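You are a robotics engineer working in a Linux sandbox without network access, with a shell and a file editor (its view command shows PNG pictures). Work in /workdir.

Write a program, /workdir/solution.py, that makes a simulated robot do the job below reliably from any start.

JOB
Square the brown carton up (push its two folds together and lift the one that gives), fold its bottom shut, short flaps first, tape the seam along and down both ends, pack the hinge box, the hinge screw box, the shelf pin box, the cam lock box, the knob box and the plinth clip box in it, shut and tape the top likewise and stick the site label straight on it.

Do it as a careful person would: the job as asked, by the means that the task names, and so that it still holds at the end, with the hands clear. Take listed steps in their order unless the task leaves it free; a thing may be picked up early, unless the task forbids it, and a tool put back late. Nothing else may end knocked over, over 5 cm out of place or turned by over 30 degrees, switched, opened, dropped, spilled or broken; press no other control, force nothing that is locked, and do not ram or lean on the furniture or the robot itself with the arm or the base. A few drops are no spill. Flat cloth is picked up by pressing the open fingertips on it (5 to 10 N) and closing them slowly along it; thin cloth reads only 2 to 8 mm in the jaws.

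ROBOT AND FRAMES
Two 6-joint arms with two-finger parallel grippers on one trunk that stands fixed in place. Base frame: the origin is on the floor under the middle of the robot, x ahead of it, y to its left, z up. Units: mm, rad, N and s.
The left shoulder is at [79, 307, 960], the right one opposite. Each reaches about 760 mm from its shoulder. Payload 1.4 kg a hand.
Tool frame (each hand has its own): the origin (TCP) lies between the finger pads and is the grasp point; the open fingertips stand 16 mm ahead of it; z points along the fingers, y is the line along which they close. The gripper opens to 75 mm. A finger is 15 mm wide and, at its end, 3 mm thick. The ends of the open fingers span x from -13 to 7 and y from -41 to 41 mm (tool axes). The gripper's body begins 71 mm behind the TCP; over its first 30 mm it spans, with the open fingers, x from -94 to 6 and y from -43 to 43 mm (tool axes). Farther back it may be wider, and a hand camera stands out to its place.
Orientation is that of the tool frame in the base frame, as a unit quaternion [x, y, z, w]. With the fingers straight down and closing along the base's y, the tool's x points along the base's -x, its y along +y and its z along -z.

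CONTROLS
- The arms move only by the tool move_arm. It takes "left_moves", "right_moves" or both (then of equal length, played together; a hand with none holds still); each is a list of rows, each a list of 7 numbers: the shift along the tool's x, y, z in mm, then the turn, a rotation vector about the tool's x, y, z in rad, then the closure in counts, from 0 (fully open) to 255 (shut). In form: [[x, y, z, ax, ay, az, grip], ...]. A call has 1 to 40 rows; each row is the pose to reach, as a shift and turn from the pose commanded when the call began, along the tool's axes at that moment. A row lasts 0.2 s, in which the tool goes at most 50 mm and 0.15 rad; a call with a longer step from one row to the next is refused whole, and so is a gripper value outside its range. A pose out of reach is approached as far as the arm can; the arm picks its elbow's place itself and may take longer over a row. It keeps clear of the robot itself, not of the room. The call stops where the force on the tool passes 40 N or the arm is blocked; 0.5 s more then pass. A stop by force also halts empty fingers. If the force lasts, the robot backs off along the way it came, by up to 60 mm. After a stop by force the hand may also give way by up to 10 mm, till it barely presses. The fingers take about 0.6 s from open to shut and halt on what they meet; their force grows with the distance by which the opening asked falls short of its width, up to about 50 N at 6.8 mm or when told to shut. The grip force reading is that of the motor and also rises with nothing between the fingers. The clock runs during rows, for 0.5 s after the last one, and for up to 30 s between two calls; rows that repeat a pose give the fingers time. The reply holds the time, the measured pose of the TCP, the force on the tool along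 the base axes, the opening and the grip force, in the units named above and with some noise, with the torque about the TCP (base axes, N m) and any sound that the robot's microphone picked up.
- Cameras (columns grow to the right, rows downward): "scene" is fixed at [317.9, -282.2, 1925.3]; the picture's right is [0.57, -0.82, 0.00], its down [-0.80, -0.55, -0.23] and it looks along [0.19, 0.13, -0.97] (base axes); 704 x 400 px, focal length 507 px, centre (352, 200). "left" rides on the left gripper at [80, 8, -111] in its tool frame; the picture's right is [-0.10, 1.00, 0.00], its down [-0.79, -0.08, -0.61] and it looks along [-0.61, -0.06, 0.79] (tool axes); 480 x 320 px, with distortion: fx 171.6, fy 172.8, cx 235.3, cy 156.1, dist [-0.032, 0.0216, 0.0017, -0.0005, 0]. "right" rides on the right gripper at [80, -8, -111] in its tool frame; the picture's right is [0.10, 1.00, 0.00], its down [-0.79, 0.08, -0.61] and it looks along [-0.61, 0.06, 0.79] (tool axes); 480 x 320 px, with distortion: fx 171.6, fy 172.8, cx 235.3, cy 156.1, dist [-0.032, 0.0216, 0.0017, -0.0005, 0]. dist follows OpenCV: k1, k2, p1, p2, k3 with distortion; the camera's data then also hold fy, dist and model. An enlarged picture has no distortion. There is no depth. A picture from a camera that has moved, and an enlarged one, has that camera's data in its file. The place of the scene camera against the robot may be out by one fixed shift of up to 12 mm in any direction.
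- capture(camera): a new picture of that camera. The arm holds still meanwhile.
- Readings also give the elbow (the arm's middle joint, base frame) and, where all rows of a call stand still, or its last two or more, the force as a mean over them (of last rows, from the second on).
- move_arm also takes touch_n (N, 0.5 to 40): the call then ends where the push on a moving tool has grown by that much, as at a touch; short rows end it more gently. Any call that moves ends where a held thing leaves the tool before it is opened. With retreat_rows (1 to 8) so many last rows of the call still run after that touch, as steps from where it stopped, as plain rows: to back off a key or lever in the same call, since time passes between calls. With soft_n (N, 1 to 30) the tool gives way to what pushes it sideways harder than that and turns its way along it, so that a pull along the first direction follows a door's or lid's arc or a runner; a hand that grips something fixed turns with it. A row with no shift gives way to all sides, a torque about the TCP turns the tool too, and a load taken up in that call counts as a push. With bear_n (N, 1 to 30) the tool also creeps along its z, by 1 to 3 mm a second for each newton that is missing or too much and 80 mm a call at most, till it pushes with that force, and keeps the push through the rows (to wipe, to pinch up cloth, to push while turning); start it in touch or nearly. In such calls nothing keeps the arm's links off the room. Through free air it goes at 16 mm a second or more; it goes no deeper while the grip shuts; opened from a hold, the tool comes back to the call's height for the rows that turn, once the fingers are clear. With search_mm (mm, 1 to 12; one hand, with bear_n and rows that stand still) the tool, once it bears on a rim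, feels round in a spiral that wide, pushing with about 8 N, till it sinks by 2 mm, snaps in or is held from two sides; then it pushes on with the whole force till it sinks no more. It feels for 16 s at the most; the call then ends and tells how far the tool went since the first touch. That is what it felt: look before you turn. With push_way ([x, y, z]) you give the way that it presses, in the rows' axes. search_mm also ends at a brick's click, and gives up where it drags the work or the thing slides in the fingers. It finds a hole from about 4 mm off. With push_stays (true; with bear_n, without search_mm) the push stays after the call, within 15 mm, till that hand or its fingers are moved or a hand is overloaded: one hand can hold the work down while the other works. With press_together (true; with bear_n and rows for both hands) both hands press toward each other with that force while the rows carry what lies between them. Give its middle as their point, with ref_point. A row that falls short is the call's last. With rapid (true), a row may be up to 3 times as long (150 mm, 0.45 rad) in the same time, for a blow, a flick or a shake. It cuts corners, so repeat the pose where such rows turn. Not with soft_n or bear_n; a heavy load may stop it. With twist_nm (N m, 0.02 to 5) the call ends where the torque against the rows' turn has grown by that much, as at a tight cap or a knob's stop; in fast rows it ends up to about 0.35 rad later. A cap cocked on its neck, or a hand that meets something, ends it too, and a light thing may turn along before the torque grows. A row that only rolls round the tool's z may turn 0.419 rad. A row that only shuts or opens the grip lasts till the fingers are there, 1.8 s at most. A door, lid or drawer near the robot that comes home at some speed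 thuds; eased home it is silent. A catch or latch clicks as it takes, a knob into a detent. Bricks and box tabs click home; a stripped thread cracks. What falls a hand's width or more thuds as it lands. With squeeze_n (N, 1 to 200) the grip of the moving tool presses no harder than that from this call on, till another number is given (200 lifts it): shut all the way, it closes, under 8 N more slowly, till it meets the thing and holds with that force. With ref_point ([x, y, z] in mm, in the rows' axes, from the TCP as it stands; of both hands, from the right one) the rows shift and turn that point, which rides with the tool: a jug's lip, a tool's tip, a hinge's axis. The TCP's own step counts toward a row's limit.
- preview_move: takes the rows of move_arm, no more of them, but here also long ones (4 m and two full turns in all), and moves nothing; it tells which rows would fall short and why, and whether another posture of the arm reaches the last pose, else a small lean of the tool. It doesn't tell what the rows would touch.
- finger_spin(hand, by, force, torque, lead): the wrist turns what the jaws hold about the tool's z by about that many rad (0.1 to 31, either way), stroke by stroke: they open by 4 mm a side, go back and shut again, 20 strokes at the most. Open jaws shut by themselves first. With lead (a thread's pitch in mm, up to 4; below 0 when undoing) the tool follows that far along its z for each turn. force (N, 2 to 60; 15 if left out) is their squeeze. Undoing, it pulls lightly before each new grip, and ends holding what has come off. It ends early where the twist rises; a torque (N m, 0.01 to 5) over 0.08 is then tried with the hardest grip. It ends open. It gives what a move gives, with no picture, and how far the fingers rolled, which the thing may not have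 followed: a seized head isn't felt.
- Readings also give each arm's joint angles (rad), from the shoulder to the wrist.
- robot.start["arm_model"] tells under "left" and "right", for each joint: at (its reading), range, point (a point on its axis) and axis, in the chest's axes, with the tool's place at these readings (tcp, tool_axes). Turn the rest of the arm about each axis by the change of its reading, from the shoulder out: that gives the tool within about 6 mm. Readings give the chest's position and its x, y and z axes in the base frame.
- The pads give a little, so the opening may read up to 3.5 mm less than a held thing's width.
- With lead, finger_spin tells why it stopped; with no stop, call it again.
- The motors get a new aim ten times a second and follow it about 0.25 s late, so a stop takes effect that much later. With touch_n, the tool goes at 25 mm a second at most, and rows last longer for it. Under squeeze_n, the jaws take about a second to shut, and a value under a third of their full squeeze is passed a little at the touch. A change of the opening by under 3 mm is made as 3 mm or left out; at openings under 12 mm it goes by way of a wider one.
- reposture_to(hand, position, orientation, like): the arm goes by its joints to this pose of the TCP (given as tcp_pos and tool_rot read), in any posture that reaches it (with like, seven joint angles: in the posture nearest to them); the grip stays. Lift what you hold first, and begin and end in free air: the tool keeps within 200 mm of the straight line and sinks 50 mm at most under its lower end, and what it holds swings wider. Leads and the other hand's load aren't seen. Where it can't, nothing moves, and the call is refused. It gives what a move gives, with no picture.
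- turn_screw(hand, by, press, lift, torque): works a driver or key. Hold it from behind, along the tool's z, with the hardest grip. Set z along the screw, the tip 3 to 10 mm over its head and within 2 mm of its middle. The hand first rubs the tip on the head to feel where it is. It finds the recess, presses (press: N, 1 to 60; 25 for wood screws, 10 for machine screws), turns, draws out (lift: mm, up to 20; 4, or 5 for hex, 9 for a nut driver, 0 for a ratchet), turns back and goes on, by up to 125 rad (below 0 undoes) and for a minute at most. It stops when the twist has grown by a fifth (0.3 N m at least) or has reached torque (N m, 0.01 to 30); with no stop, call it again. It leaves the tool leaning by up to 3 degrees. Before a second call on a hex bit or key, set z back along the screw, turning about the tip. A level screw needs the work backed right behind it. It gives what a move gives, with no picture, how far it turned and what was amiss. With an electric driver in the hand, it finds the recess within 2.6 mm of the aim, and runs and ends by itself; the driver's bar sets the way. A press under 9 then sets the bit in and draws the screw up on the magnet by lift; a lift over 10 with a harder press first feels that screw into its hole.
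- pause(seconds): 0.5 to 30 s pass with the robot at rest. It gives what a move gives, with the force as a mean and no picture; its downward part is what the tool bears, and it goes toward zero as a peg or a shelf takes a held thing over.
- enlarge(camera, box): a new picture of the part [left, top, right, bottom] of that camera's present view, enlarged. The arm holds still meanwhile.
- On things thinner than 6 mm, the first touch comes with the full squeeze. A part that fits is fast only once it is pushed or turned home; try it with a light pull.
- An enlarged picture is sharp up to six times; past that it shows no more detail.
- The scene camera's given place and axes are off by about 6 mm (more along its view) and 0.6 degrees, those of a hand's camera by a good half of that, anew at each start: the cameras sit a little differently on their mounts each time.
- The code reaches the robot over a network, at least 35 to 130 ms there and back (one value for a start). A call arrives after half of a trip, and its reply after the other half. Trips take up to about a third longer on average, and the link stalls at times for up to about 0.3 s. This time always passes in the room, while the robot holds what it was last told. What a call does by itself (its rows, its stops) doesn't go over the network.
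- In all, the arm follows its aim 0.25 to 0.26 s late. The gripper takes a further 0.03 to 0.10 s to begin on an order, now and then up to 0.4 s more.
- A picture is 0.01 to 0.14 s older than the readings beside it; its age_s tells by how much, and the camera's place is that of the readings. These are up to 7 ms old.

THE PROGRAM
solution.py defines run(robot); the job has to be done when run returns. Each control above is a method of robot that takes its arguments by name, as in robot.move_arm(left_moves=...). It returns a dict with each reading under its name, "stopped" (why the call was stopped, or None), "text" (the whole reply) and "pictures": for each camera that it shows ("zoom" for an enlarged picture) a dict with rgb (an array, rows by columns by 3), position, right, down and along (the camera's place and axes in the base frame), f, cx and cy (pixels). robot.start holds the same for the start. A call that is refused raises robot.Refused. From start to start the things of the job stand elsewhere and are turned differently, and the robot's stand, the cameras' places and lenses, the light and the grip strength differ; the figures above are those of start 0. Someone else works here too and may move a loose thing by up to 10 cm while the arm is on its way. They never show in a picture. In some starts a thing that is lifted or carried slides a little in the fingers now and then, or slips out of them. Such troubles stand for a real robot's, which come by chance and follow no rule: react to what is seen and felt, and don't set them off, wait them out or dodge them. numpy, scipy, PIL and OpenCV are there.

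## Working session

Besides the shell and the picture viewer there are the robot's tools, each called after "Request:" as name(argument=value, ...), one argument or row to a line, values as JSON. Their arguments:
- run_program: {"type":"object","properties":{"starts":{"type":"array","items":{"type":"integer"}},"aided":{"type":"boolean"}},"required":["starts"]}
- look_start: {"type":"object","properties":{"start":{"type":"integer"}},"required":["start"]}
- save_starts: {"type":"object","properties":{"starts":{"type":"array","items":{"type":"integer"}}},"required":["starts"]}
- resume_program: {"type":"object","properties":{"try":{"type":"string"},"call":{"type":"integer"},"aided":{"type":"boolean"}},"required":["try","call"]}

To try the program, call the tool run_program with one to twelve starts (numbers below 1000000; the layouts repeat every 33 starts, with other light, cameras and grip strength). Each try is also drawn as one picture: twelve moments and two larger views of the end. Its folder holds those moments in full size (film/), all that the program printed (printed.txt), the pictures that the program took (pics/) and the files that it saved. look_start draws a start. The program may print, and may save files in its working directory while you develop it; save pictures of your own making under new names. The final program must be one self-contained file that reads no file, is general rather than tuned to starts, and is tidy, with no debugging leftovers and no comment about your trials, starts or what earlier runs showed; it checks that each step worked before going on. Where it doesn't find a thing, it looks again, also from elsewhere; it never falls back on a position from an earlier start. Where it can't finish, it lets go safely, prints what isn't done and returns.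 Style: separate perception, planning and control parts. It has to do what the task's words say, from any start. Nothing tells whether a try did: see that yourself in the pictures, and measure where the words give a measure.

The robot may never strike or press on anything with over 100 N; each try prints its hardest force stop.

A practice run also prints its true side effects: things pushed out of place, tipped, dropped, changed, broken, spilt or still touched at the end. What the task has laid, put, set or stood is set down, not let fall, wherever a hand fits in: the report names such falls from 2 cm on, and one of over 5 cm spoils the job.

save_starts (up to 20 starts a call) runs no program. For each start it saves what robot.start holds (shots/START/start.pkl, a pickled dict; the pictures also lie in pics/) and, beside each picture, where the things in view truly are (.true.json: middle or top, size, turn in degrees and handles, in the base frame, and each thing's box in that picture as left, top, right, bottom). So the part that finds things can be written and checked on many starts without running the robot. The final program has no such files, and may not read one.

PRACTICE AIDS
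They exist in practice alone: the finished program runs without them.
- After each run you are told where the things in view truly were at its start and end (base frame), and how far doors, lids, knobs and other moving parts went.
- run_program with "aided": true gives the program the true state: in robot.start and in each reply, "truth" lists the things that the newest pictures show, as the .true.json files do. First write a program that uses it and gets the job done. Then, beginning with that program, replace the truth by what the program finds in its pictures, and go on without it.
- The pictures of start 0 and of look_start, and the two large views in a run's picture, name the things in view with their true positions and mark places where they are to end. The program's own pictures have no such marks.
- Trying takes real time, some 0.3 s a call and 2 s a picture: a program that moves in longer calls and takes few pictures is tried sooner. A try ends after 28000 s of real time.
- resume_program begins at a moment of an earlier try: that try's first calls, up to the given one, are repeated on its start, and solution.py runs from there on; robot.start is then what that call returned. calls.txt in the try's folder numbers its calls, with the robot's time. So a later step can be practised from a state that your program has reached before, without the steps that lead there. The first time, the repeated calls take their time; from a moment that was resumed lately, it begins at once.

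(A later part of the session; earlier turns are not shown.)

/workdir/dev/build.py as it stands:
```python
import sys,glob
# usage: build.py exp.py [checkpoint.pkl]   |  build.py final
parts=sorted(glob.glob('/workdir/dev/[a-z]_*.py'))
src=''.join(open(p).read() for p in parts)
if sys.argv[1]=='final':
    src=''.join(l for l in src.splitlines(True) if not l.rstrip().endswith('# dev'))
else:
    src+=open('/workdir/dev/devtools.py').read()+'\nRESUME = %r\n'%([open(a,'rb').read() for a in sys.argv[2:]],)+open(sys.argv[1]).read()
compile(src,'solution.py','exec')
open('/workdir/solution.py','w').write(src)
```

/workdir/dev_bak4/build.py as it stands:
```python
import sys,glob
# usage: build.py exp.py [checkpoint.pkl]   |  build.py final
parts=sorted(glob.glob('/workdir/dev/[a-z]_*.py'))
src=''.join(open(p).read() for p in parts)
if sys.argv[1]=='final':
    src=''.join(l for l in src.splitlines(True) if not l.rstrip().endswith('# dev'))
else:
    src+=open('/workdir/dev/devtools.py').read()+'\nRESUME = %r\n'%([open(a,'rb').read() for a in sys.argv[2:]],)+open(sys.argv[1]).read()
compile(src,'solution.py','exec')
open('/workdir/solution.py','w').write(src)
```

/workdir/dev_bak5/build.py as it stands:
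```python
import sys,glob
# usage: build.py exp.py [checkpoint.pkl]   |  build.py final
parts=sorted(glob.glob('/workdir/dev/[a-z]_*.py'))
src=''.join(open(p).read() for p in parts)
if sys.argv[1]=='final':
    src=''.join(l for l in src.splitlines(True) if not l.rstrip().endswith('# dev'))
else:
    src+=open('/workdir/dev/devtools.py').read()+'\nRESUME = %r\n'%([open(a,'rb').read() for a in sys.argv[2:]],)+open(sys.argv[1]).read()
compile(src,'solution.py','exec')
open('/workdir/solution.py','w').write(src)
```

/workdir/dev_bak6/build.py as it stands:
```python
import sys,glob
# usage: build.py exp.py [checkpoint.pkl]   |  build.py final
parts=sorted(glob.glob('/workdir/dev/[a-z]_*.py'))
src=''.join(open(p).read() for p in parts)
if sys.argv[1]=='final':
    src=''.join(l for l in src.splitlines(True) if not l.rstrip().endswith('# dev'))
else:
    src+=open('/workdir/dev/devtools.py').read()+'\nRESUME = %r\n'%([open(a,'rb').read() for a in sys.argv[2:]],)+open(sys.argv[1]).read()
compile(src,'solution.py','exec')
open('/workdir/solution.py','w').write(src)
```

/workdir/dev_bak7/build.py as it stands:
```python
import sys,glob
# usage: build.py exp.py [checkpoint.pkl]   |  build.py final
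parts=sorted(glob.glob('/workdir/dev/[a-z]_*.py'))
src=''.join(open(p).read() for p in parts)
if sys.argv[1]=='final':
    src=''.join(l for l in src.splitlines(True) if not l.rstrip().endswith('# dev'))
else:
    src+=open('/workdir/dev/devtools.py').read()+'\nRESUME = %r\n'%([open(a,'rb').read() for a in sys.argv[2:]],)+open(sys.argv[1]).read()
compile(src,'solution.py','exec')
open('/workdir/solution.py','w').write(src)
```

```bash
cd /workdir; rm -rf dev_bak8; cp -r dev dev_bak8; cd dev; python3 build.py final; cd ..; wc solution.py; grep -nE "# dev|[^.]log\(|peek\(|truth|open\(|pickle|imwrite" solution.py; awk 'length>120{print FILENAME": "FNR}' solution.py; python3 -m pyflakes solution.py 2>&1 | head; sed -n 1,450p solution.py
```

```text
  3332  17949 159218 solution.py
python3.13: No module named pyflakes
"""Squares up a flat carton, folds and tapes its bottom, packs six boxes, tapes the top and labels it.

Perception fits the outlines of known shapes to the pictures and calibrates arms and cameras on them.
Planning suits each manoeuvre to the arms' reach and the room on the table, and finds free ways.
Control plays the manoeuvres, checks each by sight, feel or sound, and repeats what did not work.
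"""

import collections
import contextlib
import copy
import functools
import itertools
import math
import re

import cv2
import numpy as np
from scipy import ndimage, spatial
from scipy.spatial.transform import Rotation

# ======================================================================================
# Geometry (mm, rad)
# ======================================================================================

EX, EY, EZ = np.eye(3)
SIDES = ("left", "right")
DEG = math.pi / 180
OPEN, SHUT = 75.0, 0.0
TIP, TIP_CORNER, NO_FORCE = np.array([(0, 0, 16), (7, 0, 16), (0, 0, 0)], float)


class Trouble(Exception):
    """A step that could not be done or did not work."""


class Barred(Trouble):
    """A hand has no free way to where it should go."""


def vec(*values):
    return np.array(values, float)


def unit(v):
    v = np.asarray(v, float)
    return v / np.linalg.norm(v)


def turn(axis, angle):
    """Rotation matrix for an angle about an axis."""
    return spun(unit(axis) * angle)


def spun(vector):
    """Rotation matrix for a rotation vector."""
    return cv2.Rodrigues(np.asarray(vector, float))[0]


def rotvec(matrix):
    return Rotation.from_matrix(matrix).as_rotvec()


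def wrap(angle, period=2 * math.pi):
    return (angle + period / 2) % period - period / 2


def other(side):
    return "left" if side == "right" else "right"


class Pose:
    """A rigid frame: origin p and axes R (columns)."""

    def __init__(self, p=(0, 0, 0), R=np.eye(3)):
        self.p = np.array(p, float)
        self.R = np.array(R, float)

    @staticmethod
    def flat(x, y, z, yaw):
        return Pose((x, y, z), turn(EZ, yaw))

    @staticmethod
    def aimed(p, z, x):
        """Frame at p with the given z axis and its x axis as near to x as may be."""
        z = unit(z)
        x = unit(np.asarray(x, float) - z * np.dot(x, z))
        return Pose(p, np.column_stack([x, np.cross(z, x), z]))

    def __matmul__(self, thing):
        if isinstance(thing, Pose):
            return Pose(self.p + self.R @ thing.p, self.R @ thing.R)
        return np.asarray(thing, float) @ self.R.T + self.p

    def inv(self):
        return Pose(-self.R.T @ self.p, self.R.T)

    def moved(self, shift):
        """Shifted along the axes of the parent frame."""
        return Pose(self.p + np.asarray(shift, float), self.R)

    def stepped(self, shift):
        """Shifted along its own axes."""
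        return Pose(self @ shift, self.R)

    def swung(self, point, axis, angle):
        """Turned about a line of the parent frame."""
        R = turn(axis, angle)
        return Pose(point + R @ (self.p - point), R @ self.R)

    def toward(self, goal, share):
        step = spun(rotvec(self.R.T @ goal.R) * share)
        return Pose(self.p + (goal.p - self.p) * share, self.R @ step)

    def gap(self, goal):
        """Distance and angle to another frame."""
        return np.linalg.norm(goal.p - self.p), np.linalg.norm(rotvec(self.R.T @ goal.R))

    @property
    def yaw(self):
        return math.atan2(self.R[1, 0], self.R[0, 0])


def facing(point, heading, pitch, roll=0.0, lean=0.0, part=(0, 0, 0)):
    """The pose that brings a part of a hand to a point; the angles are in degrees.

    At pitch 90 the fingers point down, at roll 0 the camera is underneath, and the lean is a last
    turn about the x axis.
    """
    level = Pose.aimed(point, EX, -EZ).R @ turn(EZ, roll * DEG)
    axes = turn(EX, lean * DEG) @ turn(EZ, heading * DEG) @ turn(EY, pitch * DEG) @ level
    return Pose(point, axes).stepped(np.negative(part))


def ring(radius, count=12):
    angles = np.arange(count) * 2 * math.pi / count
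    return radius * np.column_stack([np.cos(angles), np.sin(angles), np.zeros(count)])


def cuboid(low, high):
    return np.array(list(itertools.product(*zip(low, high))), float)


# A waypoint of a hand: its pose, its opening, and the force that a part of it exerts there.
Step = collections.namedtuple("Step", "pose opening force part", defaults=(None, NO_FORCE, TIP))

# What a hand carries, in its tool frame: balls that cover it, its weight and its centre of mass.
Load = collections.namedtuple("Load", "balls weight balance", defaults=(np.zeros((0, 4)), 0.0, TIP))


class Arm:
    """An arm's kinematics, with the errors by which the real arm differs from its readings.

    The joints are swing, shoulder, elbow, pitch, yaw and roll. The errors are a small turn and
    shift of each joint's frame and of the camera's seat; the joints also sag and have some play.
    """

    SHOULDER_OUT, UPPER_ARM, FOREARM, FOREARM_RISE, WRIST_LINK = 20.0, 264.0, 245.0, 60.0, 74.0
    LINKS = np.array([(0, 0, 0), (SHOULDER_OUT, 0, 0), (0, 0, UPPER_ARM), (FOREARM, 0, FOREARM_RISE),
                      (WRIST_LINK, 0, 0), (0, 0, 0)])
    AXES = np.array([EZ, EY, EY, EY, EZ, EX])
    WRIST_TO_TCP = vec(44.0, 0.0, 166.3)
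    TOOL = Pose.aimed((0, 0, 0), EX, -EZ).stepped(WRIST_TO_TCP)
    LOW = vec(-2.58, -1.535, 0.035, -1.535, -1.535, -2.059)
    HIGH = vec(2.58, 2.059, 3.054, 1.535, 1.535, 2.059)
    USUAL = vec(0.0, 0.2, 1.9, 0.4, 0.0, 0.0)
    STIFFNESS = vec(80, 80, 80, 10, 10, 10) * 1000.0
    SAG, PLAY = vec(0, 0.3, 0, 1.1, 0, 0) * DEG / 300, vec(0, 0.1, 0.25, 0.2, 0.25, 0.15) * DEG
    ERROR_SPREAD = np.ravel(np.repeat((DEG, 1), 3) * np.array([
        (0.3, 0.7, 0.5, 7, 3, 2), (0.1, 0.4, 0.1, 0.5, 0.5, 3), (0.1, 0.3, 0.1, 0.5, 0.5, 1),
        (0.1, 2.0, 0.1, 1.5, 0.5, 0.5), (0.2, 0.6, 2.0, 1.5, 0.5, 0.5), (2.5, 0.3, 0.8, 3, 0.5, 0.5),
        (0.25, 0.25, 0.25, 3, 2.5, 2.5)]))

    def __init__(self, side):
        self.side = side
        self.base = vec(60, 300 if side == "left" else -300, 960)
        self.errors = np.zeros(len(self.ERROR_SPREAD))
        self.offsets = np.zeros(6)

    def set_errors(self, errors):
        self.errors = errors
        self.offsets = self.joints(self.real_chain(self.USUAL)[1]) - self.USUAL

    def joints(self, tool):
        """The joint angles of the ideal arm for a tool pose; None if it is too far."""
        wrist = tool @ -self.WRIST_TO_TCP - self.base
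        swing = math.atan2(wrist[1], wrist[0])
        c, s = math.cos(swing), math.sin(swing)
        local = np.array([[c, s, 0], [-s, c, 0], [0, 0, 1]]) @ tool.R
        yaw = math.asin(max(-1.0, min(1.0, local[1, 2])))
        pitch = math.atan2(-local[2, 2], local[0, 2])
        up = vec(math.sin(pitch), 0, math.cos(pitch))
        roll = math.atan2(up @ local[:, 1], -up @ local[:, 0])
        out = math.hypot(wrist[0], wrist[1]) - self.SHOULDER_OUT - self.WRIST_LINK * math.cos(pitch)
        high = wrist[2] + self.WRIST_LINK * math.sin(pitch)
        fore, reach = math.hypot(self.FOREARM, self.FOREARM_RISE), math.hypot(out, high)
        cos_bend = (reach ** 2 - self.UPPER_ARM ** 2 - fore ** 2) / (2 * self.UPPER_ARM * fore)
        if abs(cos_bend) >= 1:
            return None
        bend = math.acos(cos_bend)
        shoulder = math.atan2(out, high) - math.atan2(fore * math.sin(bend), self.UPPER_ARM + fore * cos_bend)
        elbow = bend + math.atan2(self.FOREARM_RISE, self.FOREARM)
        return vec(swing, shoulder, elbow, pitch - shoulder - elbow + math.pi / 2, yaw, roll)

    def room(self, tool):
        """How far (rad) the tightest joint is from its end; below zero if the pose can't be had."""
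        q = self.joints(tool)
        if q is None:
            return -1.0
        read = q - self.offsets
        stretch = min(q[2], read[2]) - math.atan2(self.FOREARM_RISE, self.FOREARM) - 0.25
        return min((read - self.LOW).min(), (self.HIGH - read).min(), stretch, math.pi / 2 - 0.03 - abs(q[4]))

    def chain(self, q, errors=None):
        """The frames of the six joints, and the tool's pose."""
        frame, frames = Pose(self.base), []
        for k, angle in enumerate(q - vec(0, 0, math.pi / 2, 0, 0, 0)):
            link = Pose(self.LINKS[k], spun(self.AXES[k] * angle))
            frame = frame @ (link if errors is None else displaced(link, errors[6 * k:6 * k + 6]))
            frames.append(frame)
        return frames, frame @ self.TOOL

    def lines(self, frames):
        """A point and the direction of each joint's axis."""
        return np.array([f.p for f in frames]), np.array([f.R @ axis for f, axis in zip(frames, self.AXES)])

    def real_chain(self, q):
        frames, tool = self.chain(q)
        points, axes = self.lines(frames)
        levers = -np.cross(axes, tool @ (-40, 0, -110) - points)[:, 2]
        return self.chain(q + self.SAG * levers + self.PLAY * np.tanh(levers / 10), self.errors)

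    def real(self, read):
        """Where the tool is when it is read at this pose."""
        q = self.joints(read)
        return read if q is None else self.real_chain(q)[1]

    def reading(self, tool):
        """The pose to command so that the tool really gets to this one."""
        read = self.chain(self.joints(tool) - self.offsets)[1]
        for _ in range(2):
            read = tool @ self.real(read).inv() @ read
        return read

    def camera(self, read, told):
        """The real pose of the hand's camera, and the twist of it that each error makes."""
        frames, tool = self.real_chain(self.joints(read))
        camera = tool @ displaced(read.inv() @ told, self.errors[36:])
        pairs = zip(frames + [camera], [Pose()] + frames[:-1] + [tool])
        return camera, np.vstack([frame_twists(Pose(frame.p, parent.R)) for frame, parent in pairs])

    def levers(self, tool, part):
        """The torque on each joint for a unit force of a part of the hand along each axis."""
        points, axes = self.lines(self.chain(self.joints(tool))[0])
        return np.cross(axes, tool @ part - points)

    def burden(self, tool, load):
        """The torque with which each joint bears a load."""
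        return self.levers(tool, load.balance)[:, 2] * load.weight

    def aim(self, step, load):
        """The pose to aim at so that the soft arm, with its load, stands at the step and exerts its force."""
        q = self.joints(step.pose)
        if q is None or not (load.weight or np.any(step.force)):
            return step.pose
        torques = self.levers(step.pose, step.part) @ step.force + self.burden(step.pose, load)
        return self.chain(q + torques / self.STIFFNESS)[1]

    def push(self, tool, aim, part, load):
        """The force that a part of the hand exerts when the arm is held off its aim like this."""
        torques = (self.joints(aim) - self.joints(tool)) * self.STIFFNESS - self.burden(tool, load)
        trust = vec(1, 1, 1, 4, 4, 4)
        return np.linalg.lstsq(self.levers(tool, part) * trust[:, None], torques * trust, rcond=None)[0]


def frame_twists(frame):
    """Unit turns about a frame's axes and unit shifts along them, as twists about the origin."""
    axes = frame.R.T
    return np.block([[axes, np.cross(frame.p, axes)], [np.zeros((3, 3)), axes]])


def displaced(frame, error):
    """A frame turned about its origin and shifted by six small values along its parent's axes."""
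    return Pose(frame.p + error[3:], spun(error[:3]) @ frame.R)


# ======================================================================================
# Planning: room for the arms, and ways through it
# ======================================================================================

class Block:
    """An obstacle in the shape of a box."""

    def __init__(self, frame, low, high):
        self.pose, self.half = frame.stepped(np.add(low, high) / 2), np.subtract(high, low) / 2


FINGER_BALLS = np.array([(4, 13, 3), (-4, 13, 3), (3, -3, 4), (-22, -3, 4), (0, -22, 7), (-38, -22, 7),
                         (-4, -46, 12), (-35, -48, 14), (-60, -48, 13), (-84, -52, 11)], float)
HAND_BALLS = np.array([(-44, 0, -90, 32), (-44, 0, -125, 32), (-12, 24, -74, 19), (-12, -24, -74, 19),
                       (-77, 24, -74, 19), (-77, -24, -74, 19), (-80, 0, -88, 16),
                       (10, 0, -112, 12), (45, 0, -112, 12), (80, 0, -112, 21)], float)


def hand_balls(gap):
    """Balls (x, y, z, radius) that cover a hand, in its tool frame; the fingertips come first."""
    x, z, radius = np.repeat(FINGER_BALLS, 2, axis=0).T
    y = (gap / 2 + radius) * np.tile([1, -1], len(FINGER_BALLS))
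    return np.vstack([np.column_stack([x, y, z, radius]), HAND_BALLS])


def placed(pose, balls):
    return np.column_stack([pose @ balls[:, :3], balls[:, 3]])


LINK_BALLS = ((1, np.array([(0, 0, 180, 44), (0, 0, 264, 50)])),
              (2, np.array([(40, 20, 58, 42), (40, -20, 58, 42), (95, 0, 52, 52), (145, 0, 55, 46), (195, 0, 58, 42),
                            (245, 0, 60, 45)])),
              (3, np.array([(74, 0, 0, 40), (74, 0, 65, 42)])))


def arm_balls(arm, q, hand):
    """Balls that cover an arm and what its hand is made of or holds, in the base frame."""
    frames, tool = arm.chain(q)
    return np.vstack([placed(tool, hand)] + [placed(frames[joint], balls) for joint, balls in LINK_BALLS])


def arm_parts(arm, q, tool, gap):
    """Groups of balls whose hulls hide what lies behind an arm; the fingers and the palm come first."""
    frames, hand = arm.chain(q)[0], placed(tool, hand_balls(gap))
    upper, fore, wrist = (placed(frames[joint], balls) for joint, balls in LINK_BALLS)
    return [hand[0:20:2], hand[1:20:2], hand[12:27], hand[27:], np.vstack([hand[20:22], wrist[:1]]),
            np.vstack([wrist, fore[-1:]]), np.vstack([fore, upper[-1:]]), np.vstack([upper, (*arm.base, 55)])]


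def balls_at(points, radius):
    return np.column_stack([points, np.full(len(points), radius)])


class Obstacles:
    """Blocks and balls to keep clear of."""

    def __init__(self, blocks, balls=None):
        self.axes = np.array([block.pose.R for block in blocks])
        self.shifts = np.array([[block.pose.p @ block.pose.R] for block in blocks])
        self.halves, self.balls = np.array([[block.half] for block in blocks]), balls

    def gaps(self, balls):
        """The distance of each ball from the nearest obstacle."""
        beyond = np.abs(balls[:, :3] @ self.axes - self.shifts) - self.halves
        gaps = (np.linalg.norm(np.maximum(beyond, 0), axis=-1) + np.minimum(beyond.max(-1), 0)).min(0)
        if self.balls is not None:
            gaps = np.minimum(gaps, (spatial.distance.cdist(balls[:, :3], self.balls[:, :3]) - self.balls[:, 3]).min(1))
        return gaps - balls[:, 3]


def plan_way(arm, start, goal, hand, obstacles, margin):
    """Tool poses along a free way by the joints; near its ends it may be as tight as they are."""
    ends = [arm.joints(start), arm.joints(goal)]
    if ends[0] is None or ends[1] is None:
        return None
    end_balls = [arm_balls(arm, q, hand) for q in ends]
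    end_gaps = [obstacles.gaps(balls) for balls in end_balls]

    def steps(a, b):
        return np.linspace(a, b, 2 + int(np.abs((b - a) * vec(1, 1, 0.9, 0.6, 0.5, 0.4)).max() / 0.04))[1:]

    def free(q):
        balls = arm_balls(arm, q, hand)
        near_ends = [gaps.min() - 2 + 0.1 * np.abs(balls - near).max() for gaps, near in zip(end_gaps, end_balls)]
        return obstacles.gaps(balls).min() >= min(margin, *near_ends)

    def open_between(a, b):
        line = steps(a, b)
        return all(free(line[k]) for k in sorted(range(len(line)), key=lambda k: k % 4))

    def candidates():
        """Poses to go by: first those that turn a long load about its far end, then higher ones, then any."""
        far_end = max(hand[:, :3], key=lambda centre: math.hypot(*centre[:2]))
        if math.hypot(*far_end[:2]) > 150:
            for pivot, share in itertools.product((0.7 * far_end, far_end), (0.5, 0.3, 0.7)):
                yield start.stepped(pivot).toward(goal.stepped(pivot), share).stepped(-pivot)
        for rise in (60, 130, 220):
            for pose in (start, goal):
                yield pose.moved(EZ * rise)
                yield pose.stepped((0, 0, -0.6 * rise)).moved(EZ * 0.5 * rise)
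        chance = np.random.default_rng(0)
        for _ in range(500):
            pose = start.toward(goal, np.clip(chance.uniform(-0.3, 1.3), 0, 1))
            spread = chance.uniform(0.2, 1)
            shift = (chance.normal(0, 110, 3) + EZ * chance.uniform(0, 300)) * spread
            yield Pose(pose.p + shift, spun(chance.normal(0, 0.5 * spread, 3)) @ pose.R)

    def search():
        if open_between(*ends):
            return ends
        trees = [[[ends[0]]], [[ends[1]]]]
        for pose in candidates():
            if arm.room(pose) < 0.03 or not free(arm.joints(pose)):
                continue
            q, joined = arm.joints(pose), []
            for tree in trees:
                nearest = sorted(tree[1:], key=lambda branch: np.abs(branch[-1] - q).max())[:3]
                branch = next((b for b in tree[:1] + nearest if open_between(b[-1], q)), None)
                if branch is not None:
                    tree.append(branch + [q])
                    joined.append(branch)
            if len(joined) == 2:
                return joined[0] + [q] + joined[1][::-1]
        return None

    corners = search()
    if corners is None:
        return None
    return [arm.chain(q)[1] for a, b in zip(corners, corners[1:]) for q in steps(a, b)]


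def wanted_gaps(balls):
    return np.clip(0.6 * balls[:, 3], 6, 25)


def ease(arm, steps, obstacles, load=Load()):
    """How comfortable these steps are: 1 with good room at the joints and round the arm, 0 with none."""
    score = 1.0
    for step in steps:
        score = min(score, arm.room(step.pose) / (12 * DEG))
        if score < 0:
            return score - 1
    for step in steps:
        balls = arm_balls(arm, arm.joints(step.pose), np.vstack([hand_balls(step.opening), load.balls]))
        room = (obstacles.gaps(balls) / wanted_gaps(balls)).min()
        score = min(score, room, arm.room(arm.aim(step, load)) / (6 * DEG))
        if score < -1:
            return -1.0
    return score


def choose(options, ease_of, cost):
    """The option that is easiest, less its cost; and its ease."""
    best, best_value, best_ease = None, -math.inf, -math.inf
    for option in sorted(options, key=cost):
        if 1 - cost(option) <= best_value:
            break
        found = ease_of(option)
        if found - cost(option) > best_value:
            best, best_value, best_ease = option, found - cost(option), found
    return best, best_ease


# ======================================================================================
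# Perception: pictures, colours and the fitting of shapes to them
```

```bash
cd /workdir; cat > dev/unused.py <<'E'
import ast,re,collections
src=open('/workdir/solution.py').read(); t=ast.parse(src)
words=collections.Counter()
for n in ast.walk(t):
    if isinstance(n,ast.Name) and isinstance(n.ctx,ast.Load): words[n.id]+=1
    if isinstance(n,ast.Attribute) and isinstance(n.ctx,ast.Load): words[n.attr]+=1
for n in ast.walk(t):
    names=[]
    if isinstance(n,(ast.FunctionDef,ast.ClassDef)): names=[n.name]
    elif isinstance(n,ast.Name) and isinstance(n.ctx,ast.Store): names=[n.id]
    elif isinstance(n,ast.Attribute) and isinstance(n.ctx,ast.Store): names=[n.attr]
    elif isinstance(n,ast.Import): names=[(a.asname or a.name) for a in n.names]
    elif isinstance(n,ast.ImportFrom): names=[(a.asname or a.name) for a in n.names]
    for x in names:
        if not words[x] and not x.startswith('__') and x not in('_','run'): print(n.lineno,x)
for f in ast.walk(t):
    if isinstance(f,ast.FunctionDef):
        loads={n.id for n in ast.walk(f) if isinstance(n,ast.Name) and isinstance(n.ctx,ast.Load)}
        for n in ast.walk(f):
            if isinstance(n,ast.Name) and isinstance(n.ctx,ast.Store) and n.id not in loads and n.id!='_': print('local',f.name,n.lineno,n.id)
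        for a in f.args.args:
            if a.arg not in loads and a.arg not in('self',): print('arg',f.name,f.lineno,a.arg)
E
python3 dev/unused.py
```

```text
arg more_seeds 736 seeds
arg spot 1345 sign
```

Request:
run_program(
  starts=[59,60,62,63,68,69,71,73],
)

```text
start 59: the program ran to its end; ended at 1044 s after 618 calls; force stops 0; side effects: none; picture: runs/110_start59/film.png
truly, at the start (base frame, mm): brown carton middle [488.0, -120.0, 742.0], turned -87.0 degrees; hinge box middle [365.0, 301.0, 758.0], turned 24.0 degrees; brown carton inside top [443.0, -123.0, 828.0], turned -87.0 degrees; hinge screw box middle [362.0, 57.0, 756.0], turned -61.0 degrees; shelf pin box middle [479.0, 316.0, 754.0], turned 172.0 degrees; cam lock box middle [469.0, 68.0, 757.0], turned -58.0 degrees; knob box middle [388.0, 168.0, 759.0], turned -79.0 degrees; plinth clip box middle [632.0, 281.0, 757.0], turned -151.0 degrees; site label middle [644.0, 119.0, 815.0], turned -85.0 degrees; brown carton left bottom flap middle [396.0, -90.0, 749.0], turned to 0.0 degrees (shut 90.0, open 0.0); brown carton front bottom flap middle [394.0, -125.0, 742.0], turned to 0.0 degrees (shut 90.0, open 0.0); brown carton left wall middle [486.0, -85.0, 749.0], turned to 2.0 degrees (shut 90.0, open 0.0); brown carton back bottom flap middle [403.0, -295.0, 752.0], turned to 0.0 degrees (shut 90.0, open 0.0); brown carton left top flap middle [576.0, -80.0, 749.0], turned to 0.0 degrees (shut 90.0, open 0.0); brown carton back wall middle [497.0, -290.0, 752.0], turned to 178.0 degrees (shut 90.0, open 0.0); brown carton front top flap middle [581.0, -115.0, 742.0], turned to 0.0 degrees (shut 90.0, open 0.0)
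truly, at the end (base frame, mm): brown carton middle [531.0, -259.0, 792.0], turned -69.0 degrees; hinge box middle [445.0, -368.0, 765.0], turned 21.0 degrees; brown carton inside top [450.0, -289.0, 748.0], turned -69.0 degrees; hinge screw box middle [510.0, -349.0, 763.0], turned -159.0 degrees; shelf pin box middle [424.0, -293.0, 759.0], turned 21.0 degrees; cam lock box middle [478.0, -275.0, 762.0], turned -159.0 degrees; knob box middle [425.0, -306.0, 799.0], turned -160.0 degrees; plinth clip box middle [482.0, -297.0, 797.0], turned -159.0 degrees; site label middle [417.0, -306.0, 845.0], turned -160.0 degrees; brown carton back wall middle [369.0, -320.0, 792.0], turned to 90.4 degrees (shut 90.0, open 0.0)
truly, parts that move: brown carton left bottom flap turns from 90 (shut) to 0 (open) degrees: 0 at the start, 0 to 152.4 on the way, 89.7 at the end; brown carton front bottom flap turns from 90 (shut) to 0 (open) degrees: 0 at the start, -1.7 to 90.4 on the way, 90 at the end; brown carton left wall turns from 90 (shut) to 0 (open) degrees: 2 at the start, 2 to 135 on the way, 89.6 at the end; brown carton back bottom flap turns from 90 (shut) to 0 (open) degrees: 0 at the start, -4.8 to 90.4 on the way, 90 at the end; brown carton left top flap turns from 90 (shut) to 0 (open) degrees: 0 at the start, -2.2 to 160.6 on the way, 90 at the end; brown carton back wall turns from 90 (shut) to 0 (open) degrees: 178 at the start, 45 to 178 on the way, 90.4 at the end; brown carton front top flap turns from 90 (shut) to 0 (open) degrees: 0 at the start, -2.6 to 90.3 on the way, 90.2 at the end; brown carton back top flap turns from 90 (shut) to 0 (open) degrees: 0 at the start, -0.7 to 90.3 on the way, 90.2 at the end
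Trying again, since the hinge box is not where it was.
The carton is packed, taped and labelled.

start 60: the program ran to its end; ended at 952 s after 559 calls; force stops 0; side effects: none; picture: runs/110_start60/film.png
truly, at the start (base frame, mm): brown carton middle [484.0, -246.0, 742.0], turned -92.0 degrees; hinge box middle [363.0, 156.0, 758.0], turned 136.0 degrees; brown carton inside top [439.0, -245.0, 828.0], turned -92.0 degrees; hinge screw box middle [365.0, 52.0, 756.0], turned 8.0 degrees; shelf pin box middle [486.0, 68.0, 754.0], turned 34.0 degrees; cam lock box middle [478.0, 202.0, 757.0], turned -32.0 degrees; knob box middle [535.0, -37.0, 759.0], turned -118.0 degrees; plinth clip box middle [409.0, -49.0, 757.0], turned 133.0 degrees; site label middle [668.0, 18.0, 815.0], turned -112.0 degrees; brown carton left bottom flap middle [395.0, -208.0, 749.0], turned to 0.0 degrees (shut 90.0, open 0.0); brown carton front bottom flap middle [390.0, -243.0, 742.0], turned to 0.0 degrees (shut 90.0, open 0.0); brown carton left wall middle [485.0, -211.0, 749.0], turned to 2.0 degrees (shut 90.0, open 0.0); brown carton back bottom flap middle [383.0, -412.0, 752.0], turned to 0.0 degrees (shut 90.0, open 0.0); brown carton left top flap middle [575.0, -215.0, 749.0], turned to 0.0 degrees (shut 90.0, open 0.0); brown carton back wall middle [477.0, -416.0, 752.0], turned to 178.0 degrees (shut 90.0, open 0.0); brown carton front top flap middle [577.0, -250.0, 742.0], turned to 0.0 degrees (shut 90.0, open 0.0)
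truly, at the end (base frame, mm): brown carton middle [574.0, -274.0, 792.0], turned -67.0 degrees; hinge box middle [494.0, -384.0, 765.0], turned 21.0 degrees; hinge screw box middle [557.0, -364.0, 763.0], turned -158.0 degrees; shelf pin box middle [468.0, -313.0, 757.0], turned 24.0 degrees; cam lock box middle [520.0, -295.0, 762.0], turned -157.0 degrees; knob box middle [470.0, -322.0, 797.0], turned -159.0 degrees; plinth clip box middle [524.0, -310.0, 797.0], turned 24.0 degrees; site label middle [461.0, -326.0, 845.0], turned -158.0 degrees
truly, parts that move: brown carton left bottom flap turns from 90 (shut) to 0 (open) degrees: 0 at the start, 0 to 156.7 on the way, 89.7 at the end; brown carton front bottom flap turns from 90 (shut) to 0 (open) degrees: 0 at the start, -1.4 to 90.3 on the way, 90 at the end; brown carton left wall turns from 90 (shut) to 0 (open) degrees: 2 at the start, 2 to 135 on the way, 90.5 at the end; brown carton back bottom flap turns from 90 (shut) to 0 (open) degrees: 0 at the start, -4.5 to 90.3 on the way, 90 at the end; brown carton left top flap turns from 90 (shut) to 0 (open) degrees: 0 at the start, -1.3 to 156.2 on the way, 89.9 at the end; brown carton back wall turns from 90 (shut) to 0 (open) degrees: 178 at the start, 45 to 178 on the way, 89.5 at the end; brown carton front top flap turns from 90 (shut) to 0 (open) degrees: 0 at the start, -1.6 to 90.3 on the way, 90.2 at the end; brown carton back top flap turns from 90 (shut) to 0 (open) degrees: 0 at the start, -0.6 to 90.3 on the way, 90.2 at the end
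The carton is packed, taped and labelled.

start 62: the program ran to its end; ended at 957 s after 588 calls; force stops 0; side effects: none; picture: runs/110_start62/film.png
truly, at the start (base frame, mm): brown carton middle [378.0, -272.0, 742.0], turned -59.0 degrees; hinge box middle [264.0, 32.0, 758.0], turned 173.0 degrees; brown carton inside top [340.0, -295.0, 828.0], turned -59.0 degrees; hinge screw box middle [269.0, 162.0, 756.0], turned 112.0 degrees; shelf pin box middle [407.0, 1.0, 754.0], turned -12.0 degrees; cam lock box middle [378.0, 155.0, 757.0], turned -76.0 degrees; knob box middle [301.0, -55.0, 759.0], turned -80.0 degrees; plinth clip box middle [494.0, 138.0, 757.0], turned 133.0 degrees; site label middle [561.0, 8.0, 815.0], turned -104.0 degrees; brown carton left bottom flap middle [283.0, -288.0, 749.0], turned to 0.0 degrees (shut 90.0, open 0.0); brown carton left wall middle [360.0, -242.0, 749.0], turned to 2.0 degrees (shut 90.0, open 0.0); brown carton front bottom flap middle [298.0, -320.0, 742.0], turned to 0.0 degrees (shut 90.0, open 0.0); brown carton left top flap middle [437.0, -196.0, 749.0], turned to 0.0 degrees (shut 90.0, open 0.0); brown carton front top flap middle [459.0, -224.0, 742.0], turned to 0.0 degrees (shut 90.0, open 0.0); brown carton back bottom flap middle [385.0, -466.0, 752.0], turned to 0.0 degrees (shut 90.0, open 0.0); brown carton back wall middle [465.0, -418.0, 752.0], turned to 178.0 degrees (shut 90.0, open 0.0)
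truly, at the end (base frame, mm): brown carton middle [554.0, -291.0, 792.0], turned -67.0 degrees; hinge box middle [471.0, -399.0, 765.0], turned 23.0 degrees; brown carton inside top [474.0, -325.0, 748.0], turned -67.0 degrees; hinge screw box middle [537.0, -384.0, 763.0], turned 23.0 degrees; shelf pin box middle [444.0, -333.0, 759.0], turned -154.0 degrees; cam lock box middle [500.0, -314.0, 762.0], turned -155.0 degrees; knob box middle [448.0, -343.0, 799.0], turned -158.0 degrees; plinth clip box middle [503.0, -330.0, 797.0], turned 25.0 degrees; site label middle [444.0, -344.0, 845.0], turned -157.0 degrees
truly, parts that move: brown carton left bottom flap turns from 90 (shut) to 0 (open) degrees: 0 at the start, 0 to 164 on the way, 89.7 at the end; brown carton left wall turns from 90 (shut) to 0 (open) degrees: 2 at the start, 2 to 135 on the way, 89.4 at the end; brown carton front bottom flap turns from 90 (shut) to 0 (open) degrees: 0 at the start, -1.9 to 90.3 on the way, 90 at the end; brown carton left top flap turns from 90 (shut) to 0 (open) degrees: 0 at the start, -1.4 to 162.3 on the way, 89.9 at the end; brown carton front top flap turns from 90 (shut) to 0 (open) degrees: 0 at the start, -2 to 90.3 on the way, 90.2 at the end; brown carton back bottom flap turns from 90 (shut) to 0 (open) degrees: 0 at the start, -4.6 to 90.3 on the way, 90 at the end; brown carton back wall turns from 90 (shut) to 0 (open) degrees: 178 at the start, 45 to 178 on the way, 90.6 at the end; brown carton back top flap turns from 90 (shut) to 0 (open) degrees: 0 at the start, -1.2 to 90.3 on the way, 90.2 at the end
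The carton is packed, taped and labelled.

start 63: the program ran to its end; ended at 877 s after 575 calls; force stops 0; side effects: none; picture: runs/110_start63/film.png
truly, at the start (base frame, mm): brown carton middle [545.0, -170.0, 742.0], turned -90.0 degrees; hinge box middle [413.0, 225.0, 758.0], turned -53.0 degrees; brown carton inside top [500.0, -170.0, 828.0], turned -90.0 degrees; hinge screw box middle [561.0, 246.0, 756.0], turned 119.0 degrees; shelf pin box middle [435.0, -5.0, 754.0], turned -90.0 degrees; cam lock box middle [510.0, 14.0, 757.0], turned 176.0 degrees; knob box middle [542.0, 91.0, 759.0], turned -92.0 degrees; plinth clip box middle [665.0, 191.0, 757.0], turned -155.0 degrees; site label middle [665.0, 75.0, 815.0], turned -90.0 degrees; brown carton left bottom flap middle [455.0, -135.0, 749.0], turned to 0.0 degrees (shut 90.0, open 0.0); brown carton front bottom flap middle [451.0, -170.0, 742.0], turned to 0.0 degrees (shut 90.0, open 0.0); brown carton back bottom flap middle [451.0, -340.0, 752.0], turned to 0.0 degrees (shut 90.0, open 0.0); brown carton left wall middle [545.0, -135.0, 749.0], turned to 2.0 degrees (shut 90.0, open 0.0); brown carton back wall middle [545.0, -340.0, 752.0], turned to 178.0 degrees (shut 90.0, open 0.0); brown carton left top flap middle [635.0, -135.0, 749.0], turned to 0.0 degrees (shut 90.0, open 0.0); brown carton front top flap middle [639.0, -170.0, 742.0], turned to 0.0 degrees (shut 90.0, open 0.0)
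truly, at the end (base frame, mm): brown carton middle [589.0, -275.0, 792.0], turned -62.0 degrees; hinge box middle [520.0, -388.0, 765.0], turned -152.0 degrees; shelf pin box middle [484.0, -323.0, 759.0], turned -149.0 degrees; cam lock box middle [537.0, -301.0, 762.0], turned 31.0 degrees; knob box middle [492.0, -337.0, 799.0], turned -152.0 degrees; plinth clip box middle [544.0, -320.0, 797.0], turned -146.0 degrees; site label middle [665.0, 75.0, 815.0], turned -90.0 degrees
truly, parts that move: brown carton left bottom flap turns from 90 (shut) to 0 (open) degrees: 0 at the start, 0 to 164.1 on the way, 89.7 at the end; brown carton front bottom flap turns from 90 (shut) to 0 (open) degrees: 0 at the start, -1.5 to 90.3 on the way, 90 at the end; brown carton back bottom flap turns from 90 (shut) to 0 (open) degrees: 0 at the start, -1.9 to 90.4 on the way, 90 at the end; brown carton left wall turns from 90 (shut) to 0 (open) degrees: 2 at the start, 2 to 135 on the way, 90.2 at the end; brown carton back wall turns from 90 (shut) to 0 (open) degrees: 178 at the start, 45 to 178 on the way, 89.8 at the end; brown carton left top flap turns from 90 (shut) to 0 (open) degrees: 0 at the start, -1.4 to 161.4 on the way, 86.4 at the end; brown carton front top flap turns from 90 (shut) to 0 (open) degrees: 0 at the start, -2 to 80.4 on the way, 39.2 at the end; brown carton back top flap turns from 90 (shut) to 0 (open) degrees: 0 at the start, -1.1 to 72.2 on the way, 36.7 at the end
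Trying again, since the carton did not open.
Trying again, since stopped in row 5 (right hand): the held thing left the tool; the commanded pose is now the measured one.
Trying again, since the right hand cannot reach that far.
Trying again, since the fingers missed the flap.
Trying again, since the fingers missed the flap.
Stopped, since the fingers missed the flap. Not done: tape the top, stick the label on, smooth the label down, put the tape gun back, take the hands away.

start 68: the program ran to its end; ended at 959 s after 571 calls; force stops 0; side effects: none; picture: runs/110_start68/film.png
truly, at the start (base frame, mm): brown carton middle [481.0, -240.0, 742.0], turned -76.0 degrees; hinge box middle [548.0, 54.0, 758.0], turned -91.0 degrees; brown carton inside top [437.0, -250.0, 828.0], turned -76.0 degrees; hinge screw box middle [421.0, 53.0, 756.0], turned 4.0 degrees; shelf pin box middle [445.0, -51.0, 754.0], turned 4.0 degrees; cam lock box middle [676.0, 164.0, 757.0], turned 67.0 degrees; knob box middle [525.0, 242.0, 759.0], turned 78.0 degrees; plinth clip box middle [547.0, -47.0, 757.0], turned 71.0 degrees; site label middle [668.0, 19.0, 815.0], turned -98.0 degrees; brown carton left bottom flap middle [385.0, -227.0, 749.0], turned to 0.0 degrees (shut 90.0, open 0.0); brown carton front bottom flap middle [389.0, -262.0, 742.0], turned to 0.0 degrees (shut 90.0, open 0.0); brown carton left wall middle [472.0, -205.0, 749.0], turned to 2.0 degrees (shut 90.0, open 0.0); brown carton back bottom flap middle [429.0, -427.0, 752.0], turned to 0.0 degrees (shut 90.0, open 0.0); brown carton left top flap middle [560.0, -184.0, 749.0], turned to 0.0 degrees (shut 90.0, open 0.0); brown carton back wall middle [521.0, -405.0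, 752.0], turned to 178.0 degrees (shut 90.0, open 0.0); brown carton front top flap middle [572.0, -218.0, 742.0], turned to 0.0 degrees (shut 90.0, open 0.0)
truly, at the end (base frame, mm): brown carton middle [561.0, -287.0, 792.0], turned -66.0 degrees; hinge box middle [479.0, -393.0, 765.0], turned -157.0 degrees; brown carton inside top [482.0, -322.0, 748.0], turned -66.0 degrees; hinge screw box middle [544.0, -377.0, 763.0], turned -156.0 degrees; shelf pin box middle [451.0, -327.0, 759.0], turned -154.0 degrees; cam lock box middle [507.0, -310.0, 762.0], turned 25.0 degrees; knob box middle [457.0, -337.0, 799.0], turned 22.0 degrees; plinth clip box middle [512.0, -328.0, 797.0], turned 26.0 degrees; site label middle [452.0, -338.0, 845.0], turned -156.0 degrees
truly, parts that move: brown carton left bottom flap turns from 90 (shut) to 0 (open) degrees: 0 at the start, 0 to 158 on the way, 89.7 at the end; brown carton front bottom flap turns from 90 (shut) to 0 (open) degrees: 0 at the start, -1.5 to 90.3 on the way, 90 at the end; brown carton left wall turns from 90 (shut) to 0 (open) degrees: 2 at the start, 2 to 135 on the way, 90.2 at the end; brown carton back bottom flap turns from 90 (shut) to 0 (open) degrees: 0 at the start, -4.4 to 90.3 on the way, 90 at the end; brown carton left top flap turns from 90 (shut) to 0 (open) degrees: 0 at the start, -1.5 to 160.8 on the way, 90 at the end; brown carton back wall turns from 90 (shut) to 0 (open) degrees: 178 at the start, 45 to 178 on the way, 89.8 at the end; brown carton front top flap turns from 90 (shut) to 0 (open) degrees: 0 at the start, -1.6 to 90.3 on the way, 90.2 at the end; brown carton back top flap turns from 90 (shut) to 0 (open) degrees: 0 at the start, -0.5 to 90.3 on the way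, 90.2 at the end
The carton is packed, taped and labelled.

start 69: the program ran to its end; ended at 1005 s after 619 calls; force stops 0; side effects: none; picture: runs/110_start69/film.png
truly, at the start (base frame, mm): brown carton middle [518.0, -265.0, 742.0], turned -86.0 degrees; hinge box middle [443.0, 200.0, 758.0], turned -129.0 degrees; brown carton inside top [473.0, -268.0, 828.0], turned -86.0 degrees; hinge screw box middle [398.0, 26.0, 756.0], turned -151.0 degrees; shelf pin box middle [428.0, -93.0, 754.0], turned -96.0 degrees; cam lock box middle [556.0, 168.0, 757.0], turned -64.0 degrees; knob box middle [546.0, 57.0, 759.0], turned -117.0 degrees; plinth clip box middle [525.0, -75.0, 757.0], turned -117.0 degrees; site label middle [726.0, -72.0, 815.0], turned -62.0 degrees; brown carton left bottom flap middle [426.0, -236.0, 749.0], turned to 0.0 degrees (shut 90.0, open 0.0); brown carton front bottom flap middle [424.0, -271.0, 742.0], turned to 0.0 degrees (shut 90.0, open 0.0); brown carton left wall middle [516.0, -230.0, 749.0], turned to 2.0 degrees (shut 90.0, open 0.0); brown carton back bottom flap middle [436.0, -441.0, 752.0], turned to 0.0 degrees (shut 90.0, open 0.0); brown carton left top flap middle [605.0, -224.0, 749.0], turned to 0.0 degrees (shut 90.0, open 0.0); brown carton front top flap middle [611.0, -259.0, 742.0], turned to 0.0 degrees (shut 90.0, open 0.0); brown carton back wall middle [529.0, -434.0, 752.0], turned to 178.0 degrees (shut 90.0, open 0.0)
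truly, at the end (base frame, mm): brown carton middle [565.0, -268.0, 792.0], turned -66.0 degrees; hinge box middle [484.0, -380.0, 765.0], turned -155.0 degrees; hinge screw box middle [545.0, -358.0, 763.0], turned 26.0 degrees; shelf pin box middle [459.0, -312.0, 757.0], turned -155.0 degrees; cam lock box middle [512.0, -291.0, 762.0], turned -155.0 degrees; knob box middle [461.0, -319.0, 797.0], turned -156.0 degrees; plinth clip box middle [516.0, -306.0, 797.0], turned -156.0 degrees; site label middle [447.0, -316.0, 845.0], turned 25.0 degrees
truly, parts that move: brown carton left bottom flap turns from 90 (shut) to 0 (open) degrees: 0 at the start, 0 to 156.2 on the way, 89.7 at the end; brown carton front bottom flap turns from 90 (shut) to 0 (open) degrees: 0 at the start, -1.5 to 90.3 on the way, 90 at the end; brown carton left wall turns from 90 (shut) to 0 (open) degrees: 2 at the start, 2 to 135 on the way, 89.5 at the end; brown carton back bottom flap turns from 90 (shut) to 0 (open) degrees: 0 at the start, -1.9 to 90.3 on the way, 90 at the end; brown carton left top flap turns from 90 (shut) to 0 (open) degrees: 0 at the start, -1.4 to 162.1 on the way, 89.9 at the end; brown carton front top flap turns from 90 (shut) to 0 (open) degrees: 0 at the start, -1.6 to 90.3 on the way, 90.2 at the end; brown carton back wall turns from 90 (shut) to 0 (open) degrees: 178 at the start, 45 to 178 on the way, 90.5 at the end; brown carton back top flap turns from 90 (shut) to 0 (open) degrees: 0 at the start, -0.8 to 90.3 on the way, 90.2 at the end
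Trying again, since the carton did not open.
The carton is packed, taped and labelled.

start 71: the program ran to its end; ended at 966 s after 578 calls; force stops 0; side effects: none; picture: runs/110_start71/film.png
truly, at the start (base frame, mm): brown carton middle [491.0, -179.0, 742.0], turned -87.0 degrees; hinge box middle [349.0, 276.0, 758.0], turned 18.0 degrees; brown carton inside top [446.0, -181.0, 828.0], turned -87.0 degrees; hinge screw box middle [313.0, 66.0, 756.0], turned 134.0 degrees; shelf pin box middle [443.0, 217.0, 754.0], turned -127.0 degrees; cam lock box middle [551.0, 258.0, 757.0], turned -156.0 degrees; knob box middle [423.0, 130.0, 759.0], turned -94.0 degrees; plinth clip box middle [450.0, 45.0, 757.0], turned 151.0 degrees; site label middle [556.0, 46.0, 815.0], turned -104.0 degrees; brown carton left bottom flap middle [399.0, -149.0, 749.0], turned to 0.0 degrees (shut 90.0, open 0.0); brown carton front bottom flap middle [397.0, -184.0, 742.0], turned to 0.0 degrees (shut 90.0, open 0.0); brown carton left wall middle [489.0, -144.0, 749.0], turned to 2.0 degrees (shut 90.0, open 0.0); brown carton back bottom flap middle [406.0, -354.0, 752.0], turned to 0.0 degrees (shut 90.0, open 0.0); label feeder middle [582.0, 40.0, 777.0], turned -104.0 degrees; brown carton left top flap middle [579.0, -139.0, 749.0], turned to 0.0 degrees (shut 90.0, open 0.0); brown carton front top flap middle [584.0, -174.0, 742.0], turned to 0.0 degrees (shut 90.0, open 0.0)
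truly, at the end (base frame, mm): brown carton middle [580.0, -279.0, 792.0], turned -66.0 degrees; hinge box middle [501.0, -385.0, 765.0], turned 21.0 degrees; brown carton inside top [501.0, -314.0, 748.0], turned -66.0 degrees; hinge screw box middle [564.0, -367.0, 763.0], turned 20.0 degrees; shelf pin box middle [470.0, -319.0, 759.0], turned -153.0 degrees; cam lock box middle [527.0, -301.0, 762.0], turned -155.0 degrees; knob box middle [480.0, -326.0, 799.0], turned -160.0 degrees; plinth clip box middle [533.0, -318.0, 797.0], turned -154.0 degrees; site label middle [468.0, -330.0, 845.0], turned -156.0 degrees
truly, parts that move: brown carton left bottom flap turns from 90 (shut) to 0 (open) degrees: 0 at the start, 0 to 156.5 on the way, 89.7 at the end; brown carton front bottom flap turns from 90 (shut) to 0 (open) degrees: 0 at the start, -1.3 to 90.3 on the way, 90 at the end; brown carton left wall turns from 90 (shut) to 0 (open) degrees: 2 at the start, 2 to 135 on the way, 90.5 at the end; brown carton back bottom flap turns from 90 (shut) to 0 (open) degrees: 0 at the start, -4.9 to 90.3 on the way, 90 at the end; brown carton left top flap turns from 90 (shut) to 0 (open) degrees: 0 at the start, -1.5 to 157 on the way, 89.9 at the end; brown carton front top flap turns from 90 (shut) to 0 (open) degrees: 0 at the start, -2 to 90.3 on the way, 90.2 at the end; brown carton back wall turns from 90 (shut) to 0 (open) degrees: 178 at the start, 45 to 178 on the way, 89.5 at the end; brown carton back top flap turns from 90 (shut) to 0 (open) degrees: 0 at the start, -0.7 to 90.3 on the way, 90.2 at the end
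The carton is packed, taped and labelled.

start 73: the program ran to its end; ended at 967 s after 605 calls; force stops 0; side effects: none; picture: runs/110_start73/film.png
truly, at the start (base frame, mm): brown carton middle [411.0, -120.0, 742.0], turned -90.0 degrees; hinge box middle [405.0, 319.0, 758.0], turned -64.0 degrees; brown carton inside top [366.0, -120.0, 828.0], turned -90.0 degrees; hinge screw box middle [342.0, 158.0, 756.0], turned 165.0 degrees; shelf pin box middle [289.0, 64.0, 754.0], turned 177.0 degrees; cam lock box middle [524.0, 317.0, 757.0], turned -144.0 degrees; knob box middle [295.0, 280.0, 759.0], turned 122.0 degrees; plinth clip box middle [437.0, 108.0, 757.0], turned -72.0 degrees; site label middle [580.0, 127.0, 815.0], turned -111.0 degrees; brown carton left bottom flap middle [321.0, -84.0, 749.0], turned to 0.0 degrees (shut 90.0, open 0.0); brown carton front bottom flap middle [317.0, -119.0, 742.0], turned to 0.0 degrees (shut 90.0, open 0.0); brown carton left wall middle [411.0, -85.0, 749.0], turned to 2.0 degrees (shut 90.0, open 0.0); brown carton back bottom flap middle [316.0, -289.0, 752.0], turned to 0.0 degrees (shut 90.0, open 0.0); brown carton back wall middle [410.0, -290.0, 752.0], turned to 178.0 degrees (shut 90.0, open 0.0); brown carton left top flap middle [501.0, -86.0, 749.0], turned to 0.0 degrees (shut 90.0, open 0.0); brown carton front top flap middle [505.0, -121.0, 742.0], turned to 0.0 degrees (shut 90.0, open 0.0)
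truly, at the end (base frame, mm): brown carton middle [561.0, -258.0, 792.0], turned -72.0 degrees; hinge box middle [471.0, -362.0, 765.0], turned -161.0 degrees; brown carton inside top [478.0, -285.0, 748.0], turned -72.0 degrees; hinge screw box middle [534.0, -342.0, 763.0], turned 19.0 degrees; shelf pin box middle [449.0, -287.0, 759.0], turned 19.0 degrees; cam lock box middle [504.0, -273.0, 762.0], turned -161.0 degrees; knob box middle [451.0, -301.0, 799.0], turned 19.0 degrees; plinth clip box middle [508.0, -293.0, 797.0], turned -161.0 degrees; site label middle [446.0, -300.0, 845.0], turned -161.0 degrees
truly, parts that move: brown carton left bottom flap turns from 90 (shut) to 0 (open) degrees: 0 at the start, 0 to 161.1 on the way, 89.7 at the end; brown carton front bottom flap turns from 90 (shut) to 0 (open) degrees: 0 at the start, -1.5 to 90.4 on the way, 90 at the end; brown carton left wall turns from 90 (shut) to 0 (open) degrees: 2 at the start, 2 to 135 on the way, 89.4 at the end; brown carton back bottom flap turns from 90 (shut) to 0 (open) degrees: 0 at the start, -2.4 to 90.4 on the way, 90 at the end; brown carton back wall turns from 90 (shut) to 0 (open) degrees: 178 at the start, 45 to 178 on the way, 90.6 at the end; brown carton left top flap turns from 90 (shut) to 0 (open) degrees: 0 at the start, -1.5 to 163.4 on the way, 89.9 at the end; brown carton front top flap turns from 90 (shut) to 0 (open) degrees: 0 at the start, -2.8 to 90.3 on the way, 90.2 at the end; brown carton back top flap turns from 90 (shut) to 0 (open) degrees: 0 at the start, -1 to 90.3 on the way, 90.2 at the end
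Trying again, since stopped in row 6 (right hand): the held thing left the tool; the commanded pose is now the measured one.
The carton is packed, taped and labelled.
```

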